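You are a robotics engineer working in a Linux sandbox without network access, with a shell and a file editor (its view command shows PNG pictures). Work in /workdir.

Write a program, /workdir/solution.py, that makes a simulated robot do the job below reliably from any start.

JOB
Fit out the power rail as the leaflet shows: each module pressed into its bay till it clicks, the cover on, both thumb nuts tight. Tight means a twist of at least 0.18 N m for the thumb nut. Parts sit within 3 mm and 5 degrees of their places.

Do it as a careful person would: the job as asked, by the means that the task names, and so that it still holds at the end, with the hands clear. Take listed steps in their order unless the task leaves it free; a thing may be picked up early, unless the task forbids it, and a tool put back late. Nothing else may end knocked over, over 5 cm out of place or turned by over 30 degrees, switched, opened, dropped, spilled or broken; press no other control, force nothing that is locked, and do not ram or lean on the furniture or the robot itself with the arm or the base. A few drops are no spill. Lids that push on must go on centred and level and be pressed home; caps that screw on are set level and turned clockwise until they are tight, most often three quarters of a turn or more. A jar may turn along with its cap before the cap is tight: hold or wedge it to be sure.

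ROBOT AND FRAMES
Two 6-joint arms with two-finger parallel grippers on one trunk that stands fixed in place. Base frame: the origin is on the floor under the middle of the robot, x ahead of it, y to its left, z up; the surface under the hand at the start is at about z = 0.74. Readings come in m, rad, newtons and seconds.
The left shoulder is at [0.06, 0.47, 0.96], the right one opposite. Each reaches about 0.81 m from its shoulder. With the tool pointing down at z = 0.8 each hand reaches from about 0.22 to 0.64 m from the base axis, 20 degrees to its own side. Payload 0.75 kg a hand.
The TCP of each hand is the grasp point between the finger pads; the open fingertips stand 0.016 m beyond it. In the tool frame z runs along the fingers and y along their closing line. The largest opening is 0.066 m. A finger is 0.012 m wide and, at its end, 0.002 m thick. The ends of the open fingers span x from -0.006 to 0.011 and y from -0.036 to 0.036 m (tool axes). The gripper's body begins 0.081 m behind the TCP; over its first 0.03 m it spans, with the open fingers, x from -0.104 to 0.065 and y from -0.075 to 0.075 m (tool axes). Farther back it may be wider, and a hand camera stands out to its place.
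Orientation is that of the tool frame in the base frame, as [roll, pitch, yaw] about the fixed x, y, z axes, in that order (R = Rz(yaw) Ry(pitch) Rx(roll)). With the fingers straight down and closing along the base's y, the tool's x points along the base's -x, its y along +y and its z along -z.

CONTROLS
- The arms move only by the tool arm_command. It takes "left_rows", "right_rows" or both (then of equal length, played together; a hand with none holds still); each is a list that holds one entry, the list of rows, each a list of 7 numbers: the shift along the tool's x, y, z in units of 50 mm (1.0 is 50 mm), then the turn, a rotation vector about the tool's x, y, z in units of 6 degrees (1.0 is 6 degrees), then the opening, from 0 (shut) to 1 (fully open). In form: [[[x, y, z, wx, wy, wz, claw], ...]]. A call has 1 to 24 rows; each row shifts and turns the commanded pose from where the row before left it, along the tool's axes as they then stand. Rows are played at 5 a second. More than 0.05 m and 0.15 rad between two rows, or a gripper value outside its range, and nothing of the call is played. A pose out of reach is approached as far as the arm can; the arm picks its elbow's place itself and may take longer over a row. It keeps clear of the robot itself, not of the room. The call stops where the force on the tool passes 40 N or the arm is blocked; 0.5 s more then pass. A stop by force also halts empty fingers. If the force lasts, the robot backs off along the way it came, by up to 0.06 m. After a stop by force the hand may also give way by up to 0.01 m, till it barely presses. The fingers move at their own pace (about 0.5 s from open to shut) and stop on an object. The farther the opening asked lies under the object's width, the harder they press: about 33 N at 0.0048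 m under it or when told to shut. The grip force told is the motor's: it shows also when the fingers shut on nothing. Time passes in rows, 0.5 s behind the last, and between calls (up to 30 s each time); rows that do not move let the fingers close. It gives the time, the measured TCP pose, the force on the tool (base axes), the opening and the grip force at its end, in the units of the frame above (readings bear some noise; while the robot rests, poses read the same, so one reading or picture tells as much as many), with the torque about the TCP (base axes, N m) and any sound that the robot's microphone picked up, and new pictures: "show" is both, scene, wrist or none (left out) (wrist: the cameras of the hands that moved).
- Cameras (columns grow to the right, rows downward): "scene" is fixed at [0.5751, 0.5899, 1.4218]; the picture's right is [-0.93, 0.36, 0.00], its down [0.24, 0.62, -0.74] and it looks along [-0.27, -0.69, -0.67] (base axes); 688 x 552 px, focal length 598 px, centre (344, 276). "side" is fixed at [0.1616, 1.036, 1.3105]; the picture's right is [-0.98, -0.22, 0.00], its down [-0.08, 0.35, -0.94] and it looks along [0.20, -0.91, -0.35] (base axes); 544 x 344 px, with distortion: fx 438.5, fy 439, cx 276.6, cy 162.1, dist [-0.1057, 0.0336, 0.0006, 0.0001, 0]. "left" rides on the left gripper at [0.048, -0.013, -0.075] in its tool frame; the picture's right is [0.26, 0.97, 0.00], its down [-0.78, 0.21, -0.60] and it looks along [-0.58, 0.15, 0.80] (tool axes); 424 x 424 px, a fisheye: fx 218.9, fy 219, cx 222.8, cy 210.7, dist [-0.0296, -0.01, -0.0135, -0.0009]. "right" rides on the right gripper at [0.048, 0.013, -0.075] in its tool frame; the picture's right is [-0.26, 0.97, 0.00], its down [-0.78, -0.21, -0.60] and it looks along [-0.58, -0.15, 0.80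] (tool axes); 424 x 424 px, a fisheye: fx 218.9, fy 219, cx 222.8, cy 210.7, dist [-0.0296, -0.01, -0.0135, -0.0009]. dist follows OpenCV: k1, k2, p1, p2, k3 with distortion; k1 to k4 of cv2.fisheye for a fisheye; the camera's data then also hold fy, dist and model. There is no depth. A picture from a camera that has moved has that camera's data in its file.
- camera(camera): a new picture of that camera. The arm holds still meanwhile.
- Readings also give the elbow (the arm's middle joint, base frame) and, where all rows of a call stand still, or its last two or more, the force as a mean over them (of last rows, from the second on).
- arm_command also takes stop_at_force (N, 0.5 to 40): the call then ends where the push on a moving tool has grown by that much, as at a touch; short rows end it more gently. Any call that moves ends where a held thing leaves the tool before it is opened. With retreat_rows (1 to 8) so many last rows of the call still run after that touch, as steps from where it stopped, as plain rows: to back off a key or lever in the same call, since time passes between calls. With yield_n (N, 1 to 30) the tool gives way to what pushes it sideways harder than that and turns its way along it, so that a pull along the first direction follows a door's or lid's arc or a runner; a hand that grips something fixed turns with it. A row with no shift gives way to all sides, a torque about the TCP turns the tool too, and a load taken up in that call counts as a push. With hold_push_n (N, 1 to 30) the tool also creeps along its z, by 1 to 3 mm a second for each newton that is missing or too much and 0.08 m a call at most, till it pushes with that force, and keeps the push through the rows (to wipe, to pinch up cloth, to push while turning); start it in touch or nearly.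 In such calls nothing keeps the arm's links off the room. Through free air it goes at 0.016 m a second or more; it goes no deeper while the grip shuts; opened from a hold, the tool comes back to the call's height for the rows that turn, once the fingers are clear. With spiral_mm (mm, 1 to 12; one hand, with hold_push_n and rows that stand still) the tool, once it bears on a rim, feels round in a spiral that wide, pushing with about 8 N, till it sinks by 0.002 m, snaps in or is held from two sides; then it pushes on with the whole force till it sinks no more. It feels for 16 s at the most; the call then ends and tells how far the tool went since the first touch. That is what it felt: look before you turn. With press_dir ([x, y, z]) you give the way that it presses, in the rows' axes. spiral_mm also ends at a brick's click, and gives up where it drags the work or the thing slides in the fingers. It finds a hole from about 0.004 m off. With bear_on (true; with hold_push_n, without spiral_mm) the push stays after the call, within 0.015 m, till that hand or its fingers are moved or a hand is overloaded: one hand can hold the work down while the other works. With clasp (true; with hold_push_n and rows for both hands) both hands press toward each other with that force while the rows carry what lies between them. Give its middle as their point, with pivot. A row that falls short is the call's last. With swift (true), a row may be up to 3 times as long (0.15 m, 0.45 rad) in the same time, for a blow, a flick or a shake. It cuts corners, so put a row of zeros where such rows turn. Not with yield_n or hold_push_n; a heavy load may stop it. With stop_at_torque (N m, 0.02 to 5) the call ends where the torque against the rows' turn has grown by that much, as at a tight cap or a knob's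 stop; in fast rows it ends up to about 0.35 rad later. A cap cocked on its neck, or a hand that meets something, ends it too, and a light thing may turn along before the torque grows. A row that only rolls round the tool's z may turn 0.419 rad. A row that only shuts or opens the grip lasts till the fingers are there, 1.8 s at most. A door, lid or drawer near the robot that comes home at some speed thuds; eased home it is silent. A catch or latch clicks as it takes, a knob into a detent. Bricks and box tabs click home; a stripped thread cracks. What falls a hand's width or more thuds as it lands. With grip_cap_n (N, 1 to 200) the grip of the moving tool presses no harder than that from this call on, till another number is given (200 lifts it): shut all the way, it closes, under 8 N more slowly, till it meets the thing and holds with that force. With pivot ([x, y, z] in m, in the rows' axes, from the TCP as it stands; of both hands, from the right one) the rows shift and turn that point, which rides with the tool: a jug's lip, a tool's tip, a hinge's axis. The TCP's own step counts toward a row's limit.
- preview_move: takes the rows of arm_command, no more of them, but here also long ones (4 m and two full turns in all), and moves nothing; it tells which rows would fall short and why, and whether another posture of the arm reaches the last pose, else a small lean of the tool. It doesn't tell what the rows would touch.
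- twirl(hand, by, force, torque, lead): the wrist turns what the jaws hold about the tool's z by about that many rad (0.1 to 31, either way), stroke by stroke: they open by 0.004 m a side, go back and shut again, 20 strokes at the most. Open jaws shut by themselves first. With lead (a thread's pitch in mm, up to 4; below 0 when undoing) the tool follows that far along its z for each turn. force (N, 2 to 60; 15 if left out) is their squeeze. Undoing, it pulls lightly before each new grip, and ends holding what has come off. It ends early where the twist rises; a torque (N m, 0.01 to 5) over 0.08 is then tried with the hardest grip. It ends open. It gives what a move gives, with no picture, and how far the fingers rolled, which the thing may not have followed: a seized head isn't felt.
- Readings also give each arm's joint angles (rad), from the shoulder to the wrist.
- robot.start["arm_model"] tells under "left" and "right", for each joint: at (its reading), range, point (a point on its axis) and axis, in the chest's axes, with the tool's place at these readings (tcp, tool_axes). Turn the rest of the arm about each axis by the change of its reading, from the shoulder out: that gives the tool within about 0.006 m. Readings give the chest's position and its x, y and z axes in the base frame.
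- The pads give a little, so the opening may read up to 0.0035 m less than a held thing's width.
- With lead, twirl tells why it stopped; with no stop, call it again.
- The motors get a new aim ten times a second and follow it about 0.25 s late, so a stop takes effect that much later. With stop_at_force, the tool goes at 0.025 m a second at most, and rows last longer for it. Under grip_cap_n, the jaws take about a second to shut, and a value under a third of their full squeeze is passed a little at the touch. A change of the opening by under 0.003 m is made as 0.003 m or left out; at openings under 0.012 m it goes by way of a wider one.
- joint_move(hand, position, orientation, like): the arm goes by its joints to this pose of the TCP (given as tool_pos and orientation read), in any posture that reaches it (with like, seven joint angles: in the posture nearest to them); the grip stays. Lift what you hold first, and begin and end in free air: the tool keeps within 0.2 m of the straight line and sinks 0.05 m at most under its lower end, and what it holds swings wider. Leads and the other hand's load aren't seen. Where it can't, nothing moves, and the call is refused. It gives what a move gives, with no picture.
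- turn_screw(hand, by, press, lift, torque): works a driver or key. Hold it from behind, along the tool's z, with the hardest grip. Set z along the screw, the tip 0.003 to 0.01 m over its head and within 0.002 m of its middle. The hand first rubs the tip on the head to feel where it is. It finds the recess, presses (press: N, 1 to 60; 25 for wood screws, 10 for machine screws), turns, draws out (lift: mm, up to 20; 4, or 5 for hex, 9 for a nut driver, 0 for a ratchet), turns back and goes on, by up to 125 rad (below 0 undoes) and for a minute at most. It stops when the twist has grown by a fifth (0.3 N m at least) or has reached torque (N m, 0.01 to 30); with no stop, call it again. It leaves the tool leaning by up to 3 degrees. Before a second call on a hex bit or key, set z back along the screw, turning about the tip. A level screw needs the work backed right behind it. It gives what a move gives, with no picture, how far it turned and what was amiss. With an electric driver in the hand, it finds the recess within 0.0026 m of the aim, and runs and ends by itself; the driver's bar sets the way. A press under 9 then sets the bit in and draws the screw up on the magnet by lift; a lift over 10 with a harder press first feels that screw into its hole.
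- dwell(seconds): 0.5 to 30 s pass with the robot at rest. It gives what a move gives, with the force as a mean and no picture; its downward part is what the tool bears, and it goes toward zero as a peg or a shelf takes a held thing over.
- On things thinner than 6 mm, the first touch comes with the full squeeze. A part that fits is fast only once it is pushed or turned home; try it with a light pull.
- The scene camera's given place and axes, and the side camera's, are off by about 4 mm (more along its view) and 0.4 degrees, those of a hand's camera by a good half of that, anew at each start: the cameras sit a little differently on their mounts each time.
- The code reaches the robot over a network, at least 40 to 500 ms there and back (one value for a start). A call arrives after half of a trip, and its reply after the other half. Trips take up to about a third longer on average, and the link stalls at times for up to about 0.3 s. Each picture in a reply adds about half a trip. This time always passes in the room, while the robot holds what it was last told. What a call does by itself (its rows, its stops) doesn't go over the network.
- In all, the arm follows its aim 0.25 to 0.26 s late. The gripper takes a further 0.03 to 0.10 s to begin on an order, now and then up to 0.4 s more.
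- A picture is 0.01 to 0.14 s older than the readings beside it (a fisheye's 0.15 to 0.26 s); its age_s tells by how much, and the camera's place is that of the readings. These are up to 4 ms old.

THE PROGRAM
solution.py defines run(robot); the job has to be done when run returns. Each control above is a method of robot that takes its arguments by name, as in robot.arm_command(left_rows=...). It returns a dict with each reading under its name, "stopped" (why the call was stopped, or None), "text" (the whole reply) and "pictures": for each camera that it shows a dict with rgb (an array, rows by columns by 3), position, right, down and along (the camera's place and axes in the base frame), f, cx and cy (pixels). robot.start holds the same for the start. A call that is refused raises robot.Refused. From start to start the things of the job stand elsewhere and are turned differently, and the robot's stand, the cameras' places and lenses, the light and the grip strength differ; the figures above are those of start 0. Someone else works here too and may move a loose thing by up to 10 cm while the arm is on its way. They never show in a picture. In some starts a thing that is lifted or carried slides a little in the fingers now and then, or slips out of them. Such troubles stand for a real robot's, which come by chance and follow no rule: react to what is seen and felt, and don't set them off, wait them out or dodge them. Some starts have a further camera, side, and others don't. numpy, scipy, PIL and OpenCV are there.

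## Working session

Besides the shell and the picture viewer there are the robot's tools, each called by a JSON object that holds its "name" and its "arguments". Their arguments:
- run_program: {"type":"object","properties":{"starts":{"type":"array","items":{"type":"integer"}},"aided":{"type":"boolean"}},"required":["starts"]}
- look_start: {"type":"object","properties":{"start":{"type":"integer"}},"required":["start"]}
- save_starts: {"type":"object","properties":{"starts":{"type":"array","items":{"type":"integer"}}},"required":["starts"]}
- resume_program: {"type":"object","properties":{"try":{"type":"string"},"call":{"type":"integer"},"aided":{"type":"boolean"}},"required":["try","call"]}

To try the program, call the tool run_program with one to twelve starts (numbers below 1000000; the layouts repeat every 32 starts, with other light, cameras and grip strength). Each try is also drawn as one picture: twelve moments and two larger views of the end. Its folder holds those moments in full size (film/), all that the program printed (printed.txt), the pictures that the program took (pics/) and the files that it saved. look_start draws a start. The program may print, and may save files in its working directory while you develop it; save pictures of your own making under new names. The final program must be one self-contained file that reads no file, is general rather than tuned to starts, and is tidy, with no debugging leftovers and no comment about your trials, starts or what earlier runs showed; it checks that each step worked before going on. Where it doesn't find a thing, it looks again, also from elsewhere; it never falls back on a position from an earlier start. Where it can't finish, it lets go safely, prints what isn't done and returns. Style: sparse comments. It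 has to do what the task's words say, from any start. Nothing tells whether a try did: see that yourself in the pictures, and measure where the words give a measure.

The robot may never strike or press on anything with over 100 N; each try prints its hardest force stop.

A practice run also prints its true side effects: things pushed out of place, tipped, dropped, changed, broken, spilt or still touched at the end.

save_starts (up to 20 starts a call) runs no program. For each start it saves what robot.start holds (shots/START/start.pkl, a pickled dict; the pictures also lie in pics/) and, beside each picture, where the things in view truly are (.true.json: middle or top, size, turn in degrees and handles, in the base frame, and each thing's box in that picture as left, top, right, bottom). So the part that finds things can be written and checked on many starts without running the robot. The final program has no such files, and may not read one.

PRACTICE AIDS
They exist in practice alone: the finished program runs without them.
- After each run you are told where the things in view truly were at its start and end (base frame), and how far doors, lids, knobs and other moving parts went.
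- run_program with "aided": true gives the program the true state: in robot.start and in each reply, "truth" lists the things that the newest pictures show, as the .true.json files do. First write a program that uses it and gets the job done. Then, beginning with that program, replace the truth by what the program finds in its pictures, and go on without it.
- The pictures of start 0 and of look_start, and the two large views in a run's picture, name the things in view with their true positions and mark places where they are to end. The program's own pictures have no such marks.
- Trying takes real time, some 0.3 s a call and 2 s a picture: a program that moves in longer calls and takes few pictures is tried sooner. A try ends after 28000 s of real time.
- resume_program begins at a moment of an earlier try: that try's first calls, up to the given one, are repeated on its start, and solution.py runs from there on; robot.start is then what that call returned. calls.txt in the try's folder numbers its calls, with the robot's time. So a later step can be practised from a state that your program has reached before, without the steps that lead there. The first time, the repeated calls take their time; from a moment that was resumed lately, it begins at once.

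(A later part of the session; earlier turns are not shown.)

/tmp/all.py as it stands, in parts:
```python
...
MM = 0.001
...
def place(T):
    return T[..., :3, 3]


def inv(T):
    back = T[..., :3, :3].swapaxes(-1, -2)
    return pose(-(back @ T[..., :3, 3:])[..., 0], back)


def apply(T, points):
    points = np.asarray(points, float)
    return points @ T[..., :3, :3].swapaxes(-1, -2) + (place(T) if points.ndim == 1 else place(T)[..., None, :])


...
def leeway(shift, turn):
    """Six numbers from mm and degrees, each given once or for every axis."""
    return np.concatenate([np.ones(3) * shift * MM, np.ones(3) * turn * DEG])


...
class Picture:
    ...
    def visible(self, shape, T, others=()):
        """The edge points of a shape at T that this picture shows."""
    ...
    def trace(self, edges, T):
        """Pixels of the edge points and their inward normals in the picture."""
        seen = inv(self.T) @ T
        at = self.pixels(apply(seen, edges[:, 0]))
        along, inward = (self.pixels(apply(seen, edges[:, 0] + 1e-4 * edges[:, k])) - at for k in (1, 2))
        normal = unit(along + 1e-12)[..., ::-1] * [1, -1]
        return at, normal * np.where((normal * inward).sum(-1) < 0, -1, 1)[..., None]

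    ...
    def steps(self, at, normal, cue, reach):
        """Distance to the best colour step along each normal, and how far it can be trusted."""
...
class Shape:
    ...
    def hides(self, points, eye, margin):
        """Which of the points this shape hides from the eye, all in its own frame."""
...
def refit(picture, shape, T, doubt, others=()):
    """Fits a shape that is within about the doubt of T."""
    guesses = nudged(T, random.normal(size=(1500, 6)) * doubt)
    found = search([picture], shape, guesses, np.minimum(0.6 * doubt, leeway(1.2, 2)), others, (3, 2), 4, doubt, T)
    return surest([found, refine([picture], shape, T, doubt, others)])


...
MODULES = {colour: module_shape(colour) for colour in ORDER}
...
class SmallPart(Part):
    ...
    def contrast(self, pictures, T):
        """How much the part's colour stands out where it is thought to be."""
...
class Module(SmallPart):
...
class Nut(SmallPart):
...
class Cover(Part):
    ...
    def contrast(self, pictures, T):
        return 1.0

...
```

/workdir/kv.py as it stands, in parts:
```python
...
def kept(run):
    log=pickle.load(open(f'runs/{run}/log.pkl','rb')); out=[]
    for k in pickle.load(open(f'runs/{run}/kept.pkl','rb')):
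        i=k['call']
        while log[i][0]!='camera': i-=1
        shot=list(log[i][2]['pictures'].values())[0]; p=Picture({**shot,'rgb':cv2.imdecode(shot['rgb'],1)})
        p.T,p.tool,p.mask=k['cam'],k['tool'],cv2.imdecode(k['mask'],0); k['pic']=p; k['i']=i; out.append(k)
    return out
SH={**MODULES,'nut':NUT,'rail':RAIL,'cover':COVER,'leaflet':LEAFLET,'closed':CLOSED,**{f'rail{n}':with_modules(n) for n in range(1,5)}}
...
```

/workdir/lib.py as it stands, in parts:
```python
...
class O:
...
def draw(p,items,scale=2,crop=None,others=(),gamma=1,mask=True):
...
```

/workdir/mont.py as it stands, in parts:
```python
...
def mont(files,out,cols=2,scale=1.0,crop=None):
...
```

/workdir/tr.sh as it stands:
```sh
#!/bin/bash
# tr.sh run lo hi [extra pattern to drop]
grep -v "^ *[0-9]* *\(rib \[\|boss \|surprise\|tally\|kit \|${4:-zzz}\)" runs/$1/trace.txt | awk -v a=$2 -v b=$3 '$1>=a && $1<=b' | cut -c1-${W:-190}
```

```bash
cd /workdir && cat src/87_cover* src/88_nuts* src/78_rail*; cat ed.py; cat exp/t1.py; sed -n 1,58p src/40_parts*
```

```text
    # ------------------------------------------------------------ the cover

    def take_cover(self):
        cover = self.cover
        tools, price = cover.grasps()
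        for _ in range(4):
            terrain, choices = self.terrain(), []
            for arm, end, turn in itertools.product(self.arms, (np.eye(4), HALF_TURN), (np.eye(4), HALF_TURN)):
                goal = self.rail.T @ shifted(turn, Z * STUD_TOP * MM)
                cost = (bother(arm, terrain, shifted(cover.T @ end @ tools, Z * 3 * MM), cover.opening) + price
                        + bother(arm, terrain, goal @ tools, cover.width + 4 * MM) + 3 * apart(cover.T @ end, goal)[1]
                        + self.distrust(cover.T @ end @ tools))
                choices.append((cost.min(), arm, cover.T @ end, tools[cost.argmin()], turn))
            cost, arm, cover.T, tool, turn = min(choices, key=lambda choice: choice[0])
            note("cover plan", arm.side, cost, 180 - tilt(tool) / DEG)  # DEV
            if np.isinf(cost) or len(self.misses) > 2:
                cover.T = min((cover.T, cover.T @ HALF_TURN), key=lambda T: apply(T, cover.middle)[0] + 0.1 * self.whim())
                self.drag(cover)
            elif self.pick(arm, cover, cover.T @ tool):
                return arm, turn
            self.setbacks += 1
        raise Trouble("the cover cannot be taken")

    def thread_cover(self, arm, turn):
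        """Lowers the held end over its stud, then swings the far end to and fro till it sinks over the other."""
        holes = np.outer(STUDS, X * MM)
        rail, near = self.measure(arm) @ turn, apply(arm.grip, holes[0])

        def tool(height, far, yaw=0.0, aside=0.0):
            slope = (height - far) / (STUDS[1] - STUDS[0])
            cover = shifted(turned(np.eye(4), Y * slope + Z * yaw * DEG, holes[0]), (Z * height + aside) * MM)
            return rail @ cover @ inv(arm.grip)

        def heights():
            return apply(inv(rail) @ arm.T @ arm.grip, holes)[:, 2] / MM

        def bear(marks, force):
            arm.bear(arm.through(marks, 1.5 * MM), -force * Z, near)
            note("   cover", (apply(inv(rail) @ arm.T @ arm.grip, holes) - holes) * 1e3, arm.force)  # DEV

        aside = np.zeros(3)
        for wanted in (0 * X, 0 * X, *(1.3 * QUARTERS[..., 1])):
            aside = aside + wanted
            arm.go(tool(STUD_TOP + 3, STUD_TOP + 10, 0, aside), 4 * MM)
            arm.settle(tool(STUD_TOP + 3, STUD_TOP + 10, 0, aside), MM, 1)
            note("   start", (apply(inv(rail) @ arm.T @ arm.grip, holes) - holes) * 1e3, arm.force)  # DEV
            bear([tool(STUD_TOP - 4, STUD_TOP + 5, 0, aside)], 0.5)
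            if heights()[0] < STUD_TOP - 2.5:
                break
            aside = aside - (apply(inv(rail) @ arm.T @ arm.grip, holes[0]) - holes[0]) / MM * [1, 1, 0]
        else:
            return False
        low = STUD_TOP - 6
        for sweep in (0.8, 1.6):
            bear([tool(low, STUD_TOP + 2 - k, sweep * math.sin(k * math.pi / 4) * min(1, 2.5 - k / 4)) for k in range(9)], 1.0)
            self.check_grip(arm, arm.shoot())
            note("   heights", heights())  # DEV
            if heights()[1] < STUD_TOP - 3:
                return True
        return False

    def put_cover_on(self):
        arm, turn = self.take_cover()
        for _ in range(4):
            self.travel(arm, self.rail.T @ shifted(turn, Z * (STUD_TOP + 35) * MM) @ inv(arm.grip))
            if self.thread_cover(arm, turn):
                self.let_go(arm, self.cover.width + 5 * MM)
                self.cover.seat = pose(Z * BLOCK * MM)
                self.move_rail(self.rail.T)
                return
            arm.go(shifted(arm.T, Z * 20 * MM), 4 * MM, free=False)
        raise Trouble("the cover does not go over the studs")

    def cover_ends(self):
        """How far the cover's holes are from their places on the rail."""
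        picture = self.view(self.nearest_arm(self.cover.centre), place(self.cover.T), 0.18, 0, 40 * DEG, self.things())
        if picture is None:
            raise Trouble("the cover cannot be seen")
        home, holes = self.find_rail(picture) @ pose(Z * BLOCK * MM), np.outer(STUDS, X * MM)
        others = self.things(self.cover)
        fit = refit(picture, COVER, shifted(home, Z * 3 * MM), leeway((2, 2, 5), (2, 1, 0.6)), others)
        keep(picture, self.cover, fit, others, "seat")  # DEV
        ends = apply(inv(home) @ fit.T, holes) - holes
        note("cover seat", fit.score, fit.count, ends * 1e3)  # DEV
        if not self.cover.plausible(fit, 0):
            raise Trouble("the cover is not on the rail")
        self.cover.T = fit.T
        return ends

    def fit_cover(self):
        cover = self.cover
        if not self.sits(cover, pose(Z * BLOCK * MM)):
            self.put_cover_on()
        for _ in range(3):
            heights = self.cover_ends()[:, 2]
            if heights.max() < 3.5 * MM:
                self.rail.shape, cover.T, cover.seat = CLOSED, None, None
                return
            point = apply(cover.T, np.array([0.86 * STUDS[heights.argmax()], 0, COVER_TOP]) * MM)
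            arm, tool, corner = self.fingertips_on(point, 0.0, np.arange(70, 111, 10) * DEG, self.terrain())
            self.take_turn(arm)
            arm.open(0)
            self.travel(arm, shifted(tool, Z * 10 * MM))
            arm.bear(arm.line(arm.T, shifted(tool, -Z * 5 * MM), 3 * MM), -5 * Z, corner)
            arm.go(shifted(tool, Z * 25 * MM), 6 * MM, free=False)
            arm.open(cover.opening)
        raise Trouble("the cover does not go right down")

    # ------------------------------------------------------------ the nuts

    SPREAD = 42 * MM

    def make_room(self, nut):
        """Moves a nut that could not well be taken once the rail is full."""
        found = apply(inv(self.rail.T), nut.centre)
        if abs(found[0]) > 0.2 or abs(found[1]) > 0.1:
            return
        self.find(nut)
        goal = pose(np.array([STUDS[int(found[0] > 0)], 0, STUD_TOP]) * MM)

        def plan(shape):
            present, self.rail.shape = self.rail.shape, shape
            made, self.rail.shape = Plan(self, nut, self.rail.T @ goal), present
            return made

        if not plan(CLOSED).first_grasp()[0] < plan(RAIL).first_grasp()[0] + 0.9:
            arm, _ = self.take(nut, goal)
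            self.put_down(arm, *plan(CLOSED).best_rest(arm)[1:])

    def arc(self, arm, terrain, axis, tool):
        """The best clockwise run of the tool round an upright axis: its worth, first heading and span."""
        step = 5 * DEG
        tools = axis @ pose(axes=spin(Z, -step * np.arange(108))) @ tool
        costs = bother(arm, terrain, tools, self.SPREAD)
        costs[1:][np.abs(np.diff(arm.angles(tools), axis=0)).max(1) > 0.35] = np.inf
        runs = [(first, costs[first:first + count]) for first in range(72) for count in range(1, 35)]
        return max((math.log(len(run)) - 0.5 * run.mean() - 0.3 * run.max(), -step * first, step * (len(run) - 1))
                   for first, run in runs)

    def stroke(self, arm, centre, span):
        """Turns the hand clockwise round the centre."""
        path = turned(arm.T, np.outer(np.linspace(0, -span, math.ceil(span / 0.14) + 1), Z), centre)
        arm.bear(path, -1.5 * Z, apply(inv(arm.T), centre))

    def steps_round(self, arm, centre, span):
        return turned(arm.T, np.outer(-np.arange(7 * DEG, span, 7 * DEG), Z), centre)

    def idle_twist(self, arm, centre, span):
        """What the twist reads in a stroke through the air."""
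        twists = []
        for T in self.steps_round(arm, centre, min(span, 45 * DEG)):
            arm.follow(T)
            twists.append(arm.twist)
        note("   idle", np.array(twists))  # DEV
        return np.median(twists)

    def felt_stroke(self, arm, centre, span, idle):
        """A stroke in short steps that ends a little after the twist has risen. Tells the greatest twist."""
        point, twists = apply(inv(arm.T), centre), []
        for T in self.steps_round(arm, centre, span):
            finished = arm.bear(T, -1.5 * Z, point)
            twists.append(arm.twist - idle)
            if not finished or max(twists[:-4], default=0) > 0.15:
                break
        note("   twists", np.array(twists), arm.gap * 1e3)  # DEV
        return max(twists)

    def feel_onto_stud(self, arm, top, way):
        """Rests the held nut on the stud beside its hole, then slides it to and fro. Tells whether it sank."""
        across = unit((top @ inv(arm.grip))[:3, 1] * [1, 1, 0]) * way

        def tool(height, along, aside=0.0):
            return shifted(top, (Z * height + across * along + np.cross(Z, across) * aside) * MM) @ inv(arm.grip)

        def height():
            return (arm.T[2, 3] - tool(0, 0)[2, 3]) / MM

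        def bear(*marks):
            arm.bear(arm.through(marks, 0.8 * MM), -2.5 * Z, place(arm.grip))
            note("   feel", offset(arm.T, tool(0, 0)) * U, arm.force)  # DEV

        arm.go(tool(3, -3.5), 4 * MM)
        arm.settle(tool(3, -3.5), MM, 2)
        note("   start", offset(arm.T, tool(0, 0)) * U, arm.force, across)  # DEV
        bear(tool(-1.5, -3.5))
        bear(tool(height() - 1, -3.5))
        rest, along = height(), -2.5
        for aside in (0, 1.2, -1.2, 2.4, -2.4):
            bear(tool(height() - 1, along, aside), tool(height() - 1, -along, aside))
            along = -along
            if height() < rest - 1.2:
                bear(tool(height() - 1, 0, aside))
                return height() < rest - 1.9
        return False

    def start_nut(self, nut, home):
        """Sets the nut on its stud and gives it a first turn."""
        top = shifted(home, Z * (STUD_TOP * MM - home[2, 3]))
        arm = self.fetch(nut, top)
        _, heading, span = self.arc(arm, self.terrain(), self.rail.T @ top, inv(arm.grip))
        note("first arc", heading / DEG, span / DEG, "lean", 180 - tilt(arm.grip) / DEG)  # DEV
        top = top @ pose(axes=spin(Z, heading))
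        self.travel(arm, self.rail.T @ shifted(top, Z * 12 * MM) @ inv(arm.grip))
        for way in SIDES * 2:
            sank = self.feel_onto_stud(arm, self.aim(arm, top), way)
            rail = self.measure(arm)
            miss = place(inv(rail) @ arm.T @ arm.grip) - place(top)
            note("   on stud", sank, miss * 1e3, tilt(arm.T @ arm.grip) / DEG)  # DEV
            if miss[2] < (-2 if sank else -4) * MM and norm(miss[:2]) < (5 if sank else 3) * MM:
                break
            if not self.lift(arm, 14 * MM):
                break
        else:
            raise Trouble("the thumb nut does not go onto its stud")
        upright = rail @ shifted(top, Z * miss[2])
        arm.bear(upright @ inv(arm.grip), -1.5 * Z, place(arm.grip))
        arm.load, nut.T, nut.seat = None, upright, shifted(top, -Z * 3.5 * MM)
        self.stroke(arm, nut.centre, span)
        arm.open(self.SPREAD)
        arm.go(shifted(arm.T, Z * 25 * MM))

    def height_on_stud(self, arm, nut, home):
        """How far the nut stands above the cover."""
        picture = arm.shoot()
        rail = self.find_rail(picture)
        others = self.things(nut)
        fit = refit(picture, NUT, rail @ nut.seat, leeway((1, 1, 1.5), 2), others)
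        miss = place(inv(rail) @ fit.T) - place(home)
        note("nut", fit.score, fit.count, miss * 1e3, tilt(inv(rail) @ fit.T) / DEG)  # DEV
        keep(picture, nut, fit, others, "nut")  # DEV
        if fit.score < 0.4 or norm(miss[:2]) > 3 * MM:
            raise Trouble("the thumb nut is not on its stud")
        nut.seat = shifted(home, Z * max(miss[2], 0))
        nut.T = pose(place(fit.T), self.rail.T[:3, :3])
        return miss[2]

    def screw_down(self, nut, home):
        """Runs the nut down stroke by stroke, and on till the fingers have slipped on it under a firm twist."""
        terrain, tools = self.terrain(nut), shifted(nut.grasps()[0], Z * MM)
        tools = tools[(tools[:, 0, 2] > -0.01) & (tools[:, 2, 2] < -0.7)]
        choices = [(self.arc(arm, terrain, self.rail.T @ home, tool), arm, tool) for arm in self.arms for tool in tools]
        (_, heading, span), arm, tool = max(choices, key=lambda choice: choice[0])
        note("arc", arm.side, heading / DEG, span / DEG, "lean", 180 - tilt(tool) / DEG)  # DEV
        if span < 20 * DEG:
            raise Trouble("no hand can turn the thumb nut")

        def around(turn, lift):
            return pose(place(nut.T) + Z * lift * MM, self.rail.T[:3, :3] @ spin(Z, heading - turn)) @ tool

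        def swing_back():
            turn = apart(arm.T, around(0, 0))[1]
            arm.follow(around(np.linspace(turn, 0, math.ceil(turn / 0.14) + 1), 6))

        self.take_turn(arm)
        arm.open(self.SPREAD)
        self.travel(arm, around(0, 20))
        idle, firm = self.idle_twist(arm, nut.centre, span), 0
        for _ in range(math.ceil(8 * 2 * math.pi / span) + 4):
            swing_back()
            height = self.height_on_stud(arm, nut, home)
            arm.go(around(0, 0), 4 * MM)
            arm.settle(around(0, 0), 2.2 * MM, 2)
            note("   at", offset(arm.T, around(0, 0)) * U)  # DEV
            arm.open(0)
            gripped = abs(arm.gap - nut.width + 1.5 * MM) < 2.5 * MM
            if gripped and height > 1.3 * MM and not firm:
                self.stroke(arm, nut.centre, span)
            elif gripped:
                twist = self.felt_stroke(arm, nut.centre, span, idle)
                firm += int(twist > TIGHT + 0.03) + int(twist > TIGHT + 0.1)
            note("   stroke", arm.twist, firm, offset(arm.T, around(apart(arm.T, around(0, 0))[1], 0))[:3] * 1e3, arm.gap * 1e3)  # DEV
            gripped = gripped and arm.gap > 20 * MM
            arm.open(self.SPREAD)
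            if not gripped:
                raise Trouble("the fingers do not hold the thumb nut")
            if firm >= 3:
                arm.go(shifted(arm.T, Z * 25 * MM))
                return
        raise Trouble("the thumb nut does not come tight")

    def fit_nut(self, stud):
        home = pose(np.array([stud, 0, BLOCK + COVER_TOP]) * MM)
        nut = self.part_for("thumb nut", home)
        if not self.sits(nut, home):
            self.start_nut(nut, home)
        self.screw_down(nut, home)


# ---------------------------------------------------------------- the rail

class RailKeeper(Bench):
    """Keeps track of the rail, and moves it where it has to."""

    def find_rail(self, picture, arm=None):
        """The rail's pose as this picture shows it."""
        others = self.things(self.rail)
        if arm and arm.load:
            others.append(Thing("", arm.load.shape, picture.tool @ arm.grip))
        fit = refit(picture, self.rail.shape, self.rail.T, leeway(2.5, (0.3, 0.3, 0.8)), others)
        note("rail", fit.score, fit.weakest, fit.count, offset(fit.T, self.rail.T) * U)  # DEV
        keep(picture, self.rail, fit, others, "rail")  # DEV
        if fit.score < 0.45 or fit.weakest < 0.32:
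            raise Trouble("the rail is not where it was")
        self.move_rail(fit.T)
        return fit.T

    def look_at_rail(self):
        """Finds the rail from a distance, also where it has been moved."""
        target = place(self.rail.T) + Z * RIM * MM
        nearest = self.nearest_arm(target)
        for arm in (nearest, self.other(nearest)):
            picture = self.view(arm, target, 0.22, 0, 30 * DEG, self.things())
            if picture is None:
                continue
            others = self.things(self.rail)
            fit = refit(picture, self.rail.shape, self.rail.T, leeway(4, (0.5, 0.5, 1.5)), others)
            if fit.weakest < 0.6:
                guesses = nudged(self.rail.T, random.normal(size=(30000, 6)) * leeway((45, 45, 2), (0.3, 0.3, 10)))
                fit = surest([fit, search([picture], self.rail.shape, guesses, leeway(3, 1), others, (6, 4, 3, 2))])
            note("rail from afar", fit.score, fit.weakest, fit.count, offset(fit.T, self.rail.T) * U)  # DEV
            keep(picture, self.rail, fit, others, "rail")  # DEV
            if fit.score > 0.45 and fit.weakest > 0.32:
                self.move_rail(fit.T)
                return
        raise Trouble("the rail is not in sight")

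    def awkwardness(self, rails):
        """The strain at the worst bay, for each pose of the rail."""
        grasps, price = Module("white").grasps()
        usual = (grasps[:, 2, 2] < -0.45) & (grasps[:, 2, 0] < 0.01)
        tools = rails[:, None, None] @ pose((np.outer(BAYS, X) + Z * RIM) * MM)[:, None] @ grasps[usual]
        return np.min([arm.strain(tools) + price[usual] for arm in self.arms], (0, 3)).max(1)

    def walk_rail(self, stud, goal):
        """Takes the rail by a stud and swings that end over to its goal."""
        here, there = (apply(T, np.array([stud, 0, STUD_TOP - 6]) * MM) for T in (self.rail.T, goal))
        move, gap = (there - here) * [1, 1, 0], 30 * MM
        if norm(move) < 7 * MM:
            return
        headings, leans = (v.ravel() * DEG for v in np.meshgrid(np.arange(-90, 91, 10), np.arange(0, 61, 5)))
        axes = tool_axes(headings, leans)
        tools, terrain = pose(here - axes @ NIP, axes), self.terrain()
        costs = np.array([bother(arm, terrain, tools, gap) + bother(arm, self.terrain(self.rail), shifted(tools, move), gap)
                          + 0.3 * leans ** 2 for arm in self.arms])
        if not np.isfinite(costs.min()):
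            return
        hand, best = np.unravel_index(costs.argmin(), costs.shape)
        arm, on_rail = self.arms[hand], inv(self.rail.T) @ tools[best]
        note("walk", arm.side, costs.min(), headings[best] / DEG, leans[best] / DEG, move * 1e3)  # DEV
        self.take_turn(arm)
        arm.open(gap)
        self.travel(arm, shifted(tools[best], Z * 25 * MM))
        tool = self.find_rail(arm.shoot()) @ on_rail
        arm.go(tool, 6 * MM)
        arm.settle(tool, MM, 2)
        arm.open(0)
        note("   gap", arm.gap * 1e3, offset(arm.T, tool) * U, arm.force)  # DEV
        if arm.gap > 2 * MM:
            began, aim = place(arm.T), shifted(tool, move + Z * 3 * MM)
            for _ in range(3):
                arm.go(aim, 4 * MM, free=False)
                note("   moved", offset(arm.T, tool) * U, arm.force)  # DEV
                short = (began + move - place(arm.T)) * [1, 1, 0]
                if norm(short) < 3 * MM:
                    break
                aim = shifted(aim, short * min(0.9, 12 * MM / norm(short)))
            move = (place(arm.T) - began) * [1, 1, 0]
            swing = np.cross(self.rail.T[:3, 0], move) / (2.15 * stud * MM)
            self.move_rail(shifted(turned(self.rail.T, swing, here), move))
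        arm.follow(arm.T, free=False, rest=0)
        arm.open(gap)
        arm.go(shifted(arm.T, Z * 30 * MM))
        self.look_at_rail()

    def shift_rail(self, demerit):
        """Moves the rail a few centimetres on its board, where that lessens its demerit. Tells whether it moved."""
        along, back, yaw = (v.ravel() for v in np.meshgrid(range(-20, 21, 10), range(-40, 1, 8), range(-10, 11, 2)))
        shifts, before = np.stack([along, back, 0 * yaw], 1) * MM, self.rail.T
        rails = self.board @ pose(shifts - BOARD_AT, spin(Z, yaw * DEG))
        footprint = np.array(list(itertools.product(np.linspace(-142, 142, 30), (-29, 0, 29), [3]))) * MM
        terrain = self.terrain(self.rail, *(part for part in self.parts if part.seat is not None))
        free = (terrain.headroom(apply(rails, footprint), 12 * MM) > 0) & (norm(shifts) < 39 * MM)
        costs = np.where(free, demerit(rails) + 2 * norm(shifts) + 0.02 * np.abs(yaw), np.inf)
        note("rail goal", costs.min(), shifts[costs.argmin()] * 1e3, yaw[costs.argmin()])  # DEV
        if costs.min() < demerit(before[None])[0]:
            for stud in 2 * sorted(STUDS, key=lambda stud: stud * yaw[costs.argmin()]):
                self.walk_rail(stud, rails[costs.argmin()])
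        return apart(self.rail.T, before)[0] > 6 * MM

    def bring_rail_near(self):
        if self.awkwardness(self.rail.T[None])[0] > 0.8:
            self.shift_rail(self.awkwardness)

    def draw_rail_from(self, part):
        """Tells whether the open rail stood close beside the part and has been moved away."""
        def distance(rails):
            return norm(np.maximum(np.abs(apply(inv(rails), part.centre))[..., :2] - np.array([142, 29]) * MM, 0))

        def demerit(rails):
            return self.awkwardness(rails) + 100 * np.maximum(0.5 * part.width + 55 * MM - distance(rails), 0)

        return self.rail.shape is not CLOSED and 0 < distance(self.rail.T) < part.width + 25 * MM and self.shift_rail(demerit)
def sub(f,*pairs):
    f=f if '/' in f else 'src/'+f
    s=open(f).read()
    for a,b in pairs:
        assert a in s,(f,a[:60]); s=s.replace(a,b)
    open(f,'w').write(s)
def cut(f,a,b,new):
    f=f if '/' in f else 'src/'+f
    s=open(f).read(); i=s.index(a); j=s.index(b,i+1) if b else len(s)
    open(f,'w').write(s[:i]+new+s[j:])


def run(robot):
    f = resume(Fitter, robot, '031_start55', 'done2', 222)
    white = [p for p in f.parts if p.name == 'white module'][0]
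    white.seat = pose(np.array([BAYS[2], 0, 24]) * MM)
    f.move_rail(f.rail.T)
    f.look_at_rail()
    f.attempt(f.fit_module, 'white', BAYS[2])
    f.stand_back()


# ---------------------------------------------------------------- the kit
# Each part has its origin in the middle of its underside, x along the rail to the right and y to the back.

ORDER = ("red", "white", "white", "blue")
BAYS = (-76.5, -25.5, 25.5, 76.5)
STUDS = (-124.0, 124.0)
FLOOR, RIM, BLOCK, STUD_TOP = 8.0, 34.0, 46.0, 63.0
LATCH = 9.5
TIGHT = 0.18
SHOULDER, MODULE_TOP, COVER_TOP, NUT_TOP = 37.4, 46.0, 8.0, 16.0
BOARD_AT, COVER_AT = np.array([0, -60, 0]) * MM, np.array([0, -118, 12]) * MM
BOARD_TOP = 0.75
LEAFLET_SLOPE = np.array([0, math.cos(60 * DEG), math.sin(60 * DEG)])


def rail_shape():
    shape = Shape(4)
    shape.rectangle((0, 0, RIM), 142, 29, trim=7)
    shape.rectangle((0, -29, 17), 100, 6.6, DARK, v=Z)
    for k in SIDES:
        shape.box((-142, k * 22.9, 0), (142, k * 29, RIM))
        shape.box((k * 99.4, -29, 0), (k * 142, 29, RIM))
        shape.box((k * 108.5, -21.8, RIM), (k * 139.5, 21.8, BLOCK))
        shape.rectangle((k * 124, 0, BLOCK), 15.5, 21.8, trim=3)
        shape.barrel((k * 124, 0, BLOCK), 3, STUD_TOP - BLOCK)
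    for x in BAYS:
        shape.box((x + 22.9, -29, 0), (x + 28.1, 29, RIM))
        shape.line((x - 22, -22.9, RIM), (x + 22, -22.9, RIM), Y, DARK)
        shape.line((x - 4, 25.9, RIM), (x + 4, 25.9, RIM), -Y, DARK, 0)
        for k in SIDES:
            shape.line((x + k * 22.9, -22, RIM), (x + k * 22.9, 22, RIM), -k * X, DARK)
            shape.line((x + k * 4, 22.9, RIM), (x + k * 22.9, 22.9, RIM), -Y, DARK)
            shape.line((x + k * 3.7, 23, RIM), (x + k * 3.7, 26, RIM), -k * X, DARK)
            for y in (-11, 0, 11):
                shape.line((x - 10, y + k * 1.7, 8.4), (x + 10, y + k * 1.7, 8.4), -k * Y, WARM)
    return shape


def cover_shape():
    shape = Shape(5)
    shape.rectangle((0, 0, 0), 142, 29, DARK, 7)
    shape.rectangle((0, 0, COVER_TOP), 142, 29, trim=7)
    for k in SIDES:
        shape.box((-142, k * 20.15, 0), (142, k * 29, COVER_TOP))
        shape.box((k * 96.65, -29, 0), (k * 142, 29, COVER_TOP))
        shape.circle((k * 124, 0, COVER_TOP), 3.5)
    for x in BAYS:
        shape.box((x + 20.15, -29, 0), (x + 30.85, 29, COVER_TOP))
        shape.rectangle((x, 0, 0), 20.15, 20.15, LIGHT, 2)
        shape.rectangle((x, 0, COVER_TOP), 20.15, 20.15, trim=2)
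    return shape


def closed_shape():
    """The rail with its modules and its cover."""
    shape, top = Shape(4), BLOCK + COVER_TOP
```

```bash
cd /workdir && cat src/20_cam* | sed -n 1,150p
```

```text
# ---------------------------------------------------------------- pictures

ANY = np.zeros(3)
LIGHT = np.ones(3) / 3
DARK = -LIGHT
WARM = np.array([0.7, 0.0, -0.7])


def sample(image, pixels):
    flat = np.asarray(pixels, np.float32).reshape(-1, 2)
    grid = np.zeros(((len(flat) // 1024 + 1) * 1024, 2), np.float32)
    grid[:len(flat)] = flat
    values = cv2.remap(image, grid.reshape(-1, 1024, 2), None, cv2.INTER_LINEAR)
    return values.reshape(-1, *image.shape[2:])[:len(flat)].reshape(pixels.shape[:-1] + image.shape[2:])


class Picture:
    """A picture of a hand's fisheye camera. The mask tells which pixels show the room."""

    DIRECTIONS = 12

    def __init__(self, shot):
        self.rgb = cv2.GaussianBlur(np.asarray(shot["rgb"], np.float32), (0, 0), 0.6)
        self.fx, self.fy, self.cx, self.cy = (float(shot[key]) for key in ("f", "fy", "cx", "cy"))
        self.lens = [float(k) for k in shot["dist"][3::-1]]
        axes = np.array([shot["right"], shot["down"], shot["along"]], float).T
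        self.T = pose(shot["position"], Rotation.from_matrix(axes).as_matrix())
        self.mask = np.zeros(self.rgb.shape[:2], np.uint8)
        self.mask[3:-3, 3:-3] = 255
        self.maps = {}

    def taken_from(self, T):
        same = copy.copy(self)
        same.T = T
        return same

    def pixels(self, points):
        """Pixels of points in the camera's own frame."""
        x, y, z = np.moveaxis(points, -1, 0)
        r = np.sqrt(x * x + y * y) + 1e-12
        angle = np.minimum(np.arctan2(r, z), 1.35)
        square, bend = angle * angle, 0.0
        for k in self.lens:
            bend = (bend + k) * square
        scale = (1 + bend) * angle / r
        return np.stack([x * scale * self.fx + self.cx, y * scale * self.fy + self.cy], -1)

    def project(self, points):
        return self.pixels(apply(inv(self.T), points))

    def blank(self, solid):
        """Takes a convex solid, given by its points, out of the mask."""
        hull = cv2.convexHull(np.round(self.project(solid)).astype(np.int32))
        cv2.fillConvexPoly(self.mask, hull, 0)
        cv2.polylines(self.mask, [hull], True, 0, 7)

    def shows(self, points):
        own = apply(inv(self.T), points)
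        return (sample(self.mask, self.pixels(own)) > 250) & (own[..., 2] > 0.47 * norm(own))

    def visible(self, shape, T, others=()):
        """The edge points of a shape at T that this picture shows."""
        eye = apply(inv(T), place(self.T))
        edges = shape.outline(eye)
        normals = np.cross(edges[:, 1], eye - edges[:, 0])
        grazing = edges[:, 3].any(1) & (np.abs((unit(normals) * edges[:, 2]).sum(1)) < 0.25)
        edges = edges[self.shows(apply(T, edges[:, 0])) & ~grazing]
        edges = edges[~shape.hides(edges[:, 0], eye, -0.25 * MM)]
        for other in others:
            points = apply(inv(other.T) @ T, edges[:, 0])
            edges = edges[~other.shape.hides(points, apply(inv(other.T), place(self.T)), 0.5 * MM)]
        return edges

    def trace(self, edges, T):
        """Pixels of the edge points and their inward normals in the picture."""
        seen = inv(self.T) @ T
        at = self.pixels(apply(seen, edges[:, 0]))
        along, inward = (self.pixels(apply(seen, edges[:, 0] + 1e-4 * edges[:, k])) - at for k in (1, 2))
        normal = unit(along + 1e-12)[..., ::-1] * [1, -1]
        return at, normal * np.where((normal * inward).sum(-1) < 0, -1, 1)[..., None]

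    def shares(self, edges, T):
        """Edge points that fall together in the picture count as one."""
        at = np.float32(self.project(apply(T, edges[:, 0])))
        return 1 / np.exp(-np.minimum(((at[:, None] - at) ** 2).sum(2), 90) / 4.5).sum(1)

    def steps(self, at, normal, cue, reach):
        """Distance to the best colour step along each normal, and how far it can be trusted."""
        pitch = 0.5 if reach < 5 else 1.0
        t = np.arange(-reach - 2 * pitch, reach + 2.1 * pitch, pitch)
        line = at[:, None] + t[:, None] * normal[:, None]
        aside = (normal[:, ::-1] * [1.2, -1.2])[:, None]
        profile = sum(sample(self.rgb, line + k * aside) for k in (-1, 0, 1)) / 3
        level = profile.mean(1, keepdims=True)
        level = 0.5 * level + 0.5 * level.mean(2, keepdims=True) + 15
        slope = (profile[:, 2:] - profile[:, :-2]) / (2 * pitch * level)
        response = np.where(cue.any(1)[:, None], (slope * cue[:, None]).sum(2), np.sqrt((slope ** 2).mean(2)))
        left, mid, right = response[:, :-2], response[:, 1:-1], response[:, 2:]
        t = t[2:-2]
        merit = ((mid > left) & (mid >= right)) * np.sqrt(np.clip(mid, 0, 0.25)) * np.exp(-(t / reach) ** 2)
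        best = np.arange(len(at)), merit.argmax(1)
        fraction = 0.5 * (left - right)[best] / np.minimum((left - 2 * mid + right)[best], -1e-9)
        trust = (merit[best] > 0) * np.clip((mid[best] - 0.01) / 0.04, 0, 1)
        return t[best[1]] + pitch * np.clip(fraction, -1, 1), trust

    def equations(self, edges, T, reach):
        """How a small shift and turn of T moves the edges, and how far they should move."""
        at, normal = self.trace(edges, T)
        points = apply(T, edges[:, 0])
        pull = np.stack([((self.project(points + 1e-5 * e) - at) * normal).sum(1) / 1e-5 for e in (X, Y, Z)], 1)
        return np.hstack([pull, np.cross(points - place(T), pull)]), *self.steps(at, normal, edges[:, 3], reach)

    def edge_distances(self):
        """For each direction, each pixel's distance in quarter pixels to a faint and to a clear edge that runs that way."""
        soft = np.log(cv2.GaussianBlur(self.rgb, (0, 0), 0.6) + 15)
        gx, gy = (cv2.Sobel(soft, -1, *order, scale=1 / 8) for order in ((1, 0), (0, 1)))
        xx, yy, xy = (product @ np.float32(LIGHT) for product in (gx * gx, gy * gy, gx * gy))
        angle, size = 0.5 * np.arctan2(2 * xy, xx - yy), np.sqrt(xx + yy)
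        grid = np.stack(np.meshgrid(*(np.arange(n) for n in size.shape[::-1])), -1)
        across = np.stack([np.cos(angle), np.sin(angle)], -1)
        crest = (size >= sample(size, grid + across)) & (size >= sample(size, grid - across)) & (self.mask > 0)
        ways = [np.cos(2 * (angle - k * math.pi / self.DIRECTIONS)) > 0.85 for k in range(self.DIRECTIONS)]
        return [[cv2.convertScaleAbs(cv2.distanceTransform(np.uint8(~(crest & way & (size > least))), cv2.DIST_L2, 3).clip(0, 63), alpha=4)
                 for least in (0.018, 0.05)] for way in ways]

    def edge_map(self, spread):
        if not self.maps:
            self.maps["distances"] = self.edge_distances()
        if spread not in self.maps:
            nearness = np.float32(0.5 * np.exp(-0.5 * (np.arange(256) / 4 / spread) ** 2))
            layers = [cv2.LUT(faint, nearness) + cv2.LUT(clear, nearness) for faint, clear in self.maps["distances"]]
            self.maps[spread] = np.int8([120 * layer - 84 * cv2.blur(layer, (27, 27)) for layer in layers])
        return self.maps[spread]

    def rate(self, shape, edges, poses, spread):
        """A rough measure of how well the edge points at each of many poses match, and how many count."""
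        seen = inv(self.T) @ poses
        points, ahead = (np.float32(apply(seen, edges[:, 0] + step * edges[:, 1])) for step in (0, MM))
        at = self.pixels(points)
        run = self.pixels(ahead) - at
        way = np.rint(np.arctan2(run[..., 0], -run[..., 1]) / math.pi * self.DIRECTIONS).astype(int) % self.DIRECTIONS
        u, v = (np.clip(np.rint(at[..., k]).astype(int), 0, self.mask.shape[1 - k] - 1) for k in (0, 1))
        counts = (self.mask[v, u] > 0) & (points[..., 2] > 0.47 * norm(points))
        counts &= ~shape.hides(edges[:, 0], place(inv(seen))[:, None], -0.25 * MM)
        return np.stack([(self.edge_map(spread)[way, v, u] * counts).sum(1), counts.sum(1)])
```

```bash
cd /workdir && cat > t.py <<'E'
from kv import *
from multiprocessing import Pool
def through(picture,shape,T,others):
    out=(0.0,0)
    for other in others:
        rest=[o for o in others if o is not other]
        def behind(at):
            edges=picture.visible(other.shape,at,rest)
            return edges[shape.hides(apply(inv(T)@at,edges[:,0]),apply(inv(T),place(picture.T)),-2*MM)]
        if len(behind(other.T))<10: continue
        at=refit(picture,other.shape,other.T,leeway(2.5,(0.3,0.3,0.8)),rest).T
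        edges=behind(at)
        if len(edges)<10: continue
        d,tr=picture.steps(*picture.trace(edges,at),edges[:,3],1.5)
        out=max(out,(float((tr*np.exp(-0.5*(d/0.8)**2)).mean()),len(edges)))
    return out
def one(run):
    out=[]
    try: ks=kept(run)
    except Exception as e: return out
    for k in ks:
        if k['tag']=='sight' and k['kind'] in (*MODULES,'nut') and k['score']>0.42:
            part=Module(k['kind']) if k['kind']!='nut' else Nut(); others=[O(SH[n],T) for n,T in k['others'] if n in SH and (n.startswith('rail') or n in('closed','cover'))]
            t=through(k['pic'],part.shape,k['T'],others)
            if t[1]: out.append((run,k['i'],k['kind'],round(k['score'],2),round(float(part.contrast([k['pic']],k['T'])),2),round(t[0],2),t[1]))
    return out
runs=sorted(os.path.basename(r) for r in glob.glob('runs/03?_*')+glob.glob('runs/02[5-9]_*'))
res=sum(Pool(2).map(one,runs),[])
print(len(res),np.percentile([x[5] for x in res],[10,50,80,90]))
for x in sorted(res,key=lambda x:-x[5])[:50]: print(x)
E
time python t.py
```

```text
55 [0.02 0.11 0.61 0.92]
('033_start106', 141, 'red', np.float64(0.68), 0.14, 0.98, 42)
('033_start106', 133, 'red', np.float64(0.62), -0.01, 0.97, 80)
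('033_start106', 129, 'red', np.float64(0.66), -0.01, 0.94, 65)
('033_start106', 152, 'red', np.float64(0.57), 0.03, 0.93, 79)
('030_start63', 275, 'white', np.float64(0.5), 0.58, 0.92, 80)
('033_start106', 145, 'red', np.float64(0.56), -0.0, 0.92, 70)
('033_start106', 137, 'red', np.float64(0.6), 0.04, 0.91, 46)
('033_start123', 254, 'white', np.float64(0.56), 0.63, 0.91, 21)
('031_start55', 256, 'white', np.float64(0.68), 0.56, 0.78, 106)
('031_start55', 243, 'white', np.float64(0.49), 0.68, 0.65, 122)
('031_start55', 247, 'white', np.float64(0.69), 0.65, 0.62, 164)
('031_start55', 263, 'white', np.float64(0.84), 0.64, 0.61, 10)
('031_start55', 252, 'white', np.float64(0.58), 0.68, 0.6, 177)
('028_start66', 189, 'white', np.float64(0.43), 0.46, 0.52, 153)
('028_start66', 230, 'white', np.float64(0.57), 0.46, 0.43, 70)
('028_start66', 185, 'white', np.float64(0.58), 0.51, 0.39, 136)
('028_start66', 208, 'white', np.float64(0.63), 0.58, 0.39, 80)
('028_start66', 241, 'white', np.float64(0.5), 0.45, 0.34, 119)
('032_start55', 13, 'white', np.float64(0.63), 0.56, 0.28, 111)
('031_start55', 233, 'white', np.float64(0.51), 0.26, 0.26, 112)
('025_start88', 235, 'blue', np.float64(0.77), 1.38, 0.22, 31)
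('031_start55', 238, 'white', np.float64(0.46), 0.51, 0.14, 37)
('033_start106', 104, 'red', np.float64(0.82), 1.15, 0.14, 35)
('028_start66', 166, 'white', np.float64(0.51), 0.64, 0.12, 62)
('028_start66', 194, 'white', np.float64(0.51), 0.53, 0.12, 69)
('032_start55', 32, 'white', np.float64(0.74), 0.55, 0.12, 67)
('028_start66', 247, 'white', np.float64(0.45), 0.51, 0.11, 76)
('032_start55', 20, 'white', np.float64(0.66), 0.63, 0.11, 60)
('033_start120', 308, 'blue', np.float64(0.79), 1.22, 0.11, 30)
('031_start55', 229, 'white', np.float64(0.51), 0.53, 0.1, 73)
('028_start66', 262, 'white', np.float64(0.48), 0.34, 0.09, 47)
('033_start106', 215, 'red', np.float64(0.82), 1.1, 0.09, 74)
('025_start69', 269, 'nut', np.float64(0.7), 0.98, 0.08, 14)
('032_start55', 6, 'white', np.float64(0.75), 0.57, 0.08, 56)
('028_start66', 223, 'white', np.float64(0.8), 0.5, 0.07, 77)
('028_start66', 233, 'white', np.float64(0.63), 0.39, 0.07, 51)
('028_start66', 172, 'white', np.float64(0.58), 0.57, 0.06, 67)
('028_start66', 201, 'white', np.float64(0.56), 0.42, 0.06, 67)
('033_start106', 160, 'red', np.float64(0.65), 1.04, 0.06, 55)
('033_start106', 233, 'red', np.float64(0.78), 1.07, 0.06, 80)
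('033_start106', 242, 'red', np.float64(0.82), 1.15, 0.06, 83)
('027_start74', 74, 'red', np.float64(0.73), 0.58, 0.05, 12)
('033_start106', 114, 'red', np.float64(0.83), 1.13, 0.05, 36)
('033_start123', 176, 'white', np.float64(0.8), 0.62, 0.05, 16)
('025_start88', 183, 'white', np.float64(0.79), -0.16, 0.04, 12)
('033_start106', 224, 'red', np.float64(0.77), 1.07, 0.04, 57)
('031_start58', 211, 'blue', np.float64(0.88), 1.12, 0.03, 25)
('033_start120', 195, 'white', np.float64(0.83), -0.21, 0.03, 10)
('027_start74', 64, 'red', np.float64(0.82), 0.59, 0.02, 12)
('028_start66', 178, 'white', np.float64(0.55), 0.57, 0.02, 64)
real	0m24.382s
user	0m39.813s
sys	0m2.584s
```

```bash
cd /workdir && cat > t2.py <<'E'
from kv import *
ims=[]
for run,i in (('030_start63',275),('033_start123',254),('031_start55',263),('031_start55',256),('031_start55',247),('028_start66',230),('028_start66',208),('032_start55',13)):
    k=[k for k in kept(run) if k['i']==i and k['tag']=='sight'][0]
    im=draw(k['pic'],[(SH[k['kind']],k['T'])],1,others=[O(SH[n],T) for n,T in k['others'] if n in SH],mask=False)[:330]
    cv2.putText(im,f"{run} {i}",(2,im.shape[0]-6),0,.5,(255,255,255),1); ims.append(im)
mont(ims,'v/a.png',4)
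E
python t2.py; W=150 ./tr.sh 033_start123 245 270
```

```text
 245    lift [1.13 0.44 28.6 -0.01 -0.29 0.20] [0.90 0.70 -4.30]
 246 grip 0.76 0.76 81.32 [-1.87 -0.08 0.11 0.06 0.06 0.12] [-0.01 -0.00 0.01 0.00 -0.02 0.00] gap 43.90
 246 next 0.00 3.01
 247   STOP stopped in row 5 (right hand): the held thing left the tool; the commanded pose is now the measured one
 247 TROUBLE the white module slipped out
 249    lift [0.79 0.39 40.8 0.05 -0.34 0.13] [1.10 0.80 -2.70]
 252 rail from afar 0.87 0.83 493.77 [-0.32 0.53 -0.12 -0.38 -0.27 0.03]
 254 sight white module 0.56 0.42 65.08 contrast 0.63 (510.5 -295.7 799.0 tilt 160.4 yaw 58.1) moved [-0.07 0.07 -6.69]
 254 plan white module right 4.26 lean 150.00 closing [-0.00 -1.00 0.00] rests 2482 
 258 sight white module 0.85 0.82 87.30 contrast 0.53 (507.3 -305.6 775.3 tilt 0.6 yaw 154.1) moved [-3.17 -9.84 -23.7]
 258 plan white module right 0.53 lean 10.00 closing [1.00 -0.00 0.00] rests 952 
 262 sight white module 0.74 0.67 94.23 contrast 0.49 (506.9 -306.6 775.4 tilt 0.1 yaw 154.1) moved [-0.42 -0.99 0.10]
 265 at grasp [0.07 -0.44 -0.04 -0.11 -0.13 -0.43] [0.20 -0.50 2.20]
 266 gap 43.90 [0.07 -0.34 -0.34 -0.10 -0.13 -0.09] [1.06 0.41 7.58]
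 267    lift [0.13 -0.05 27.7 -0.25 0.09 -0.17] [0.40 -0.40 -4.70]
 268 grip 0.73 0.73 82.11 [-0.43 -0.10 0.55 0.15 0.34 -0.18] [0.00 -0.00 0.05 0.00 0.04 -0.00] gap 43.90
 268 next 0.00 3.01
```

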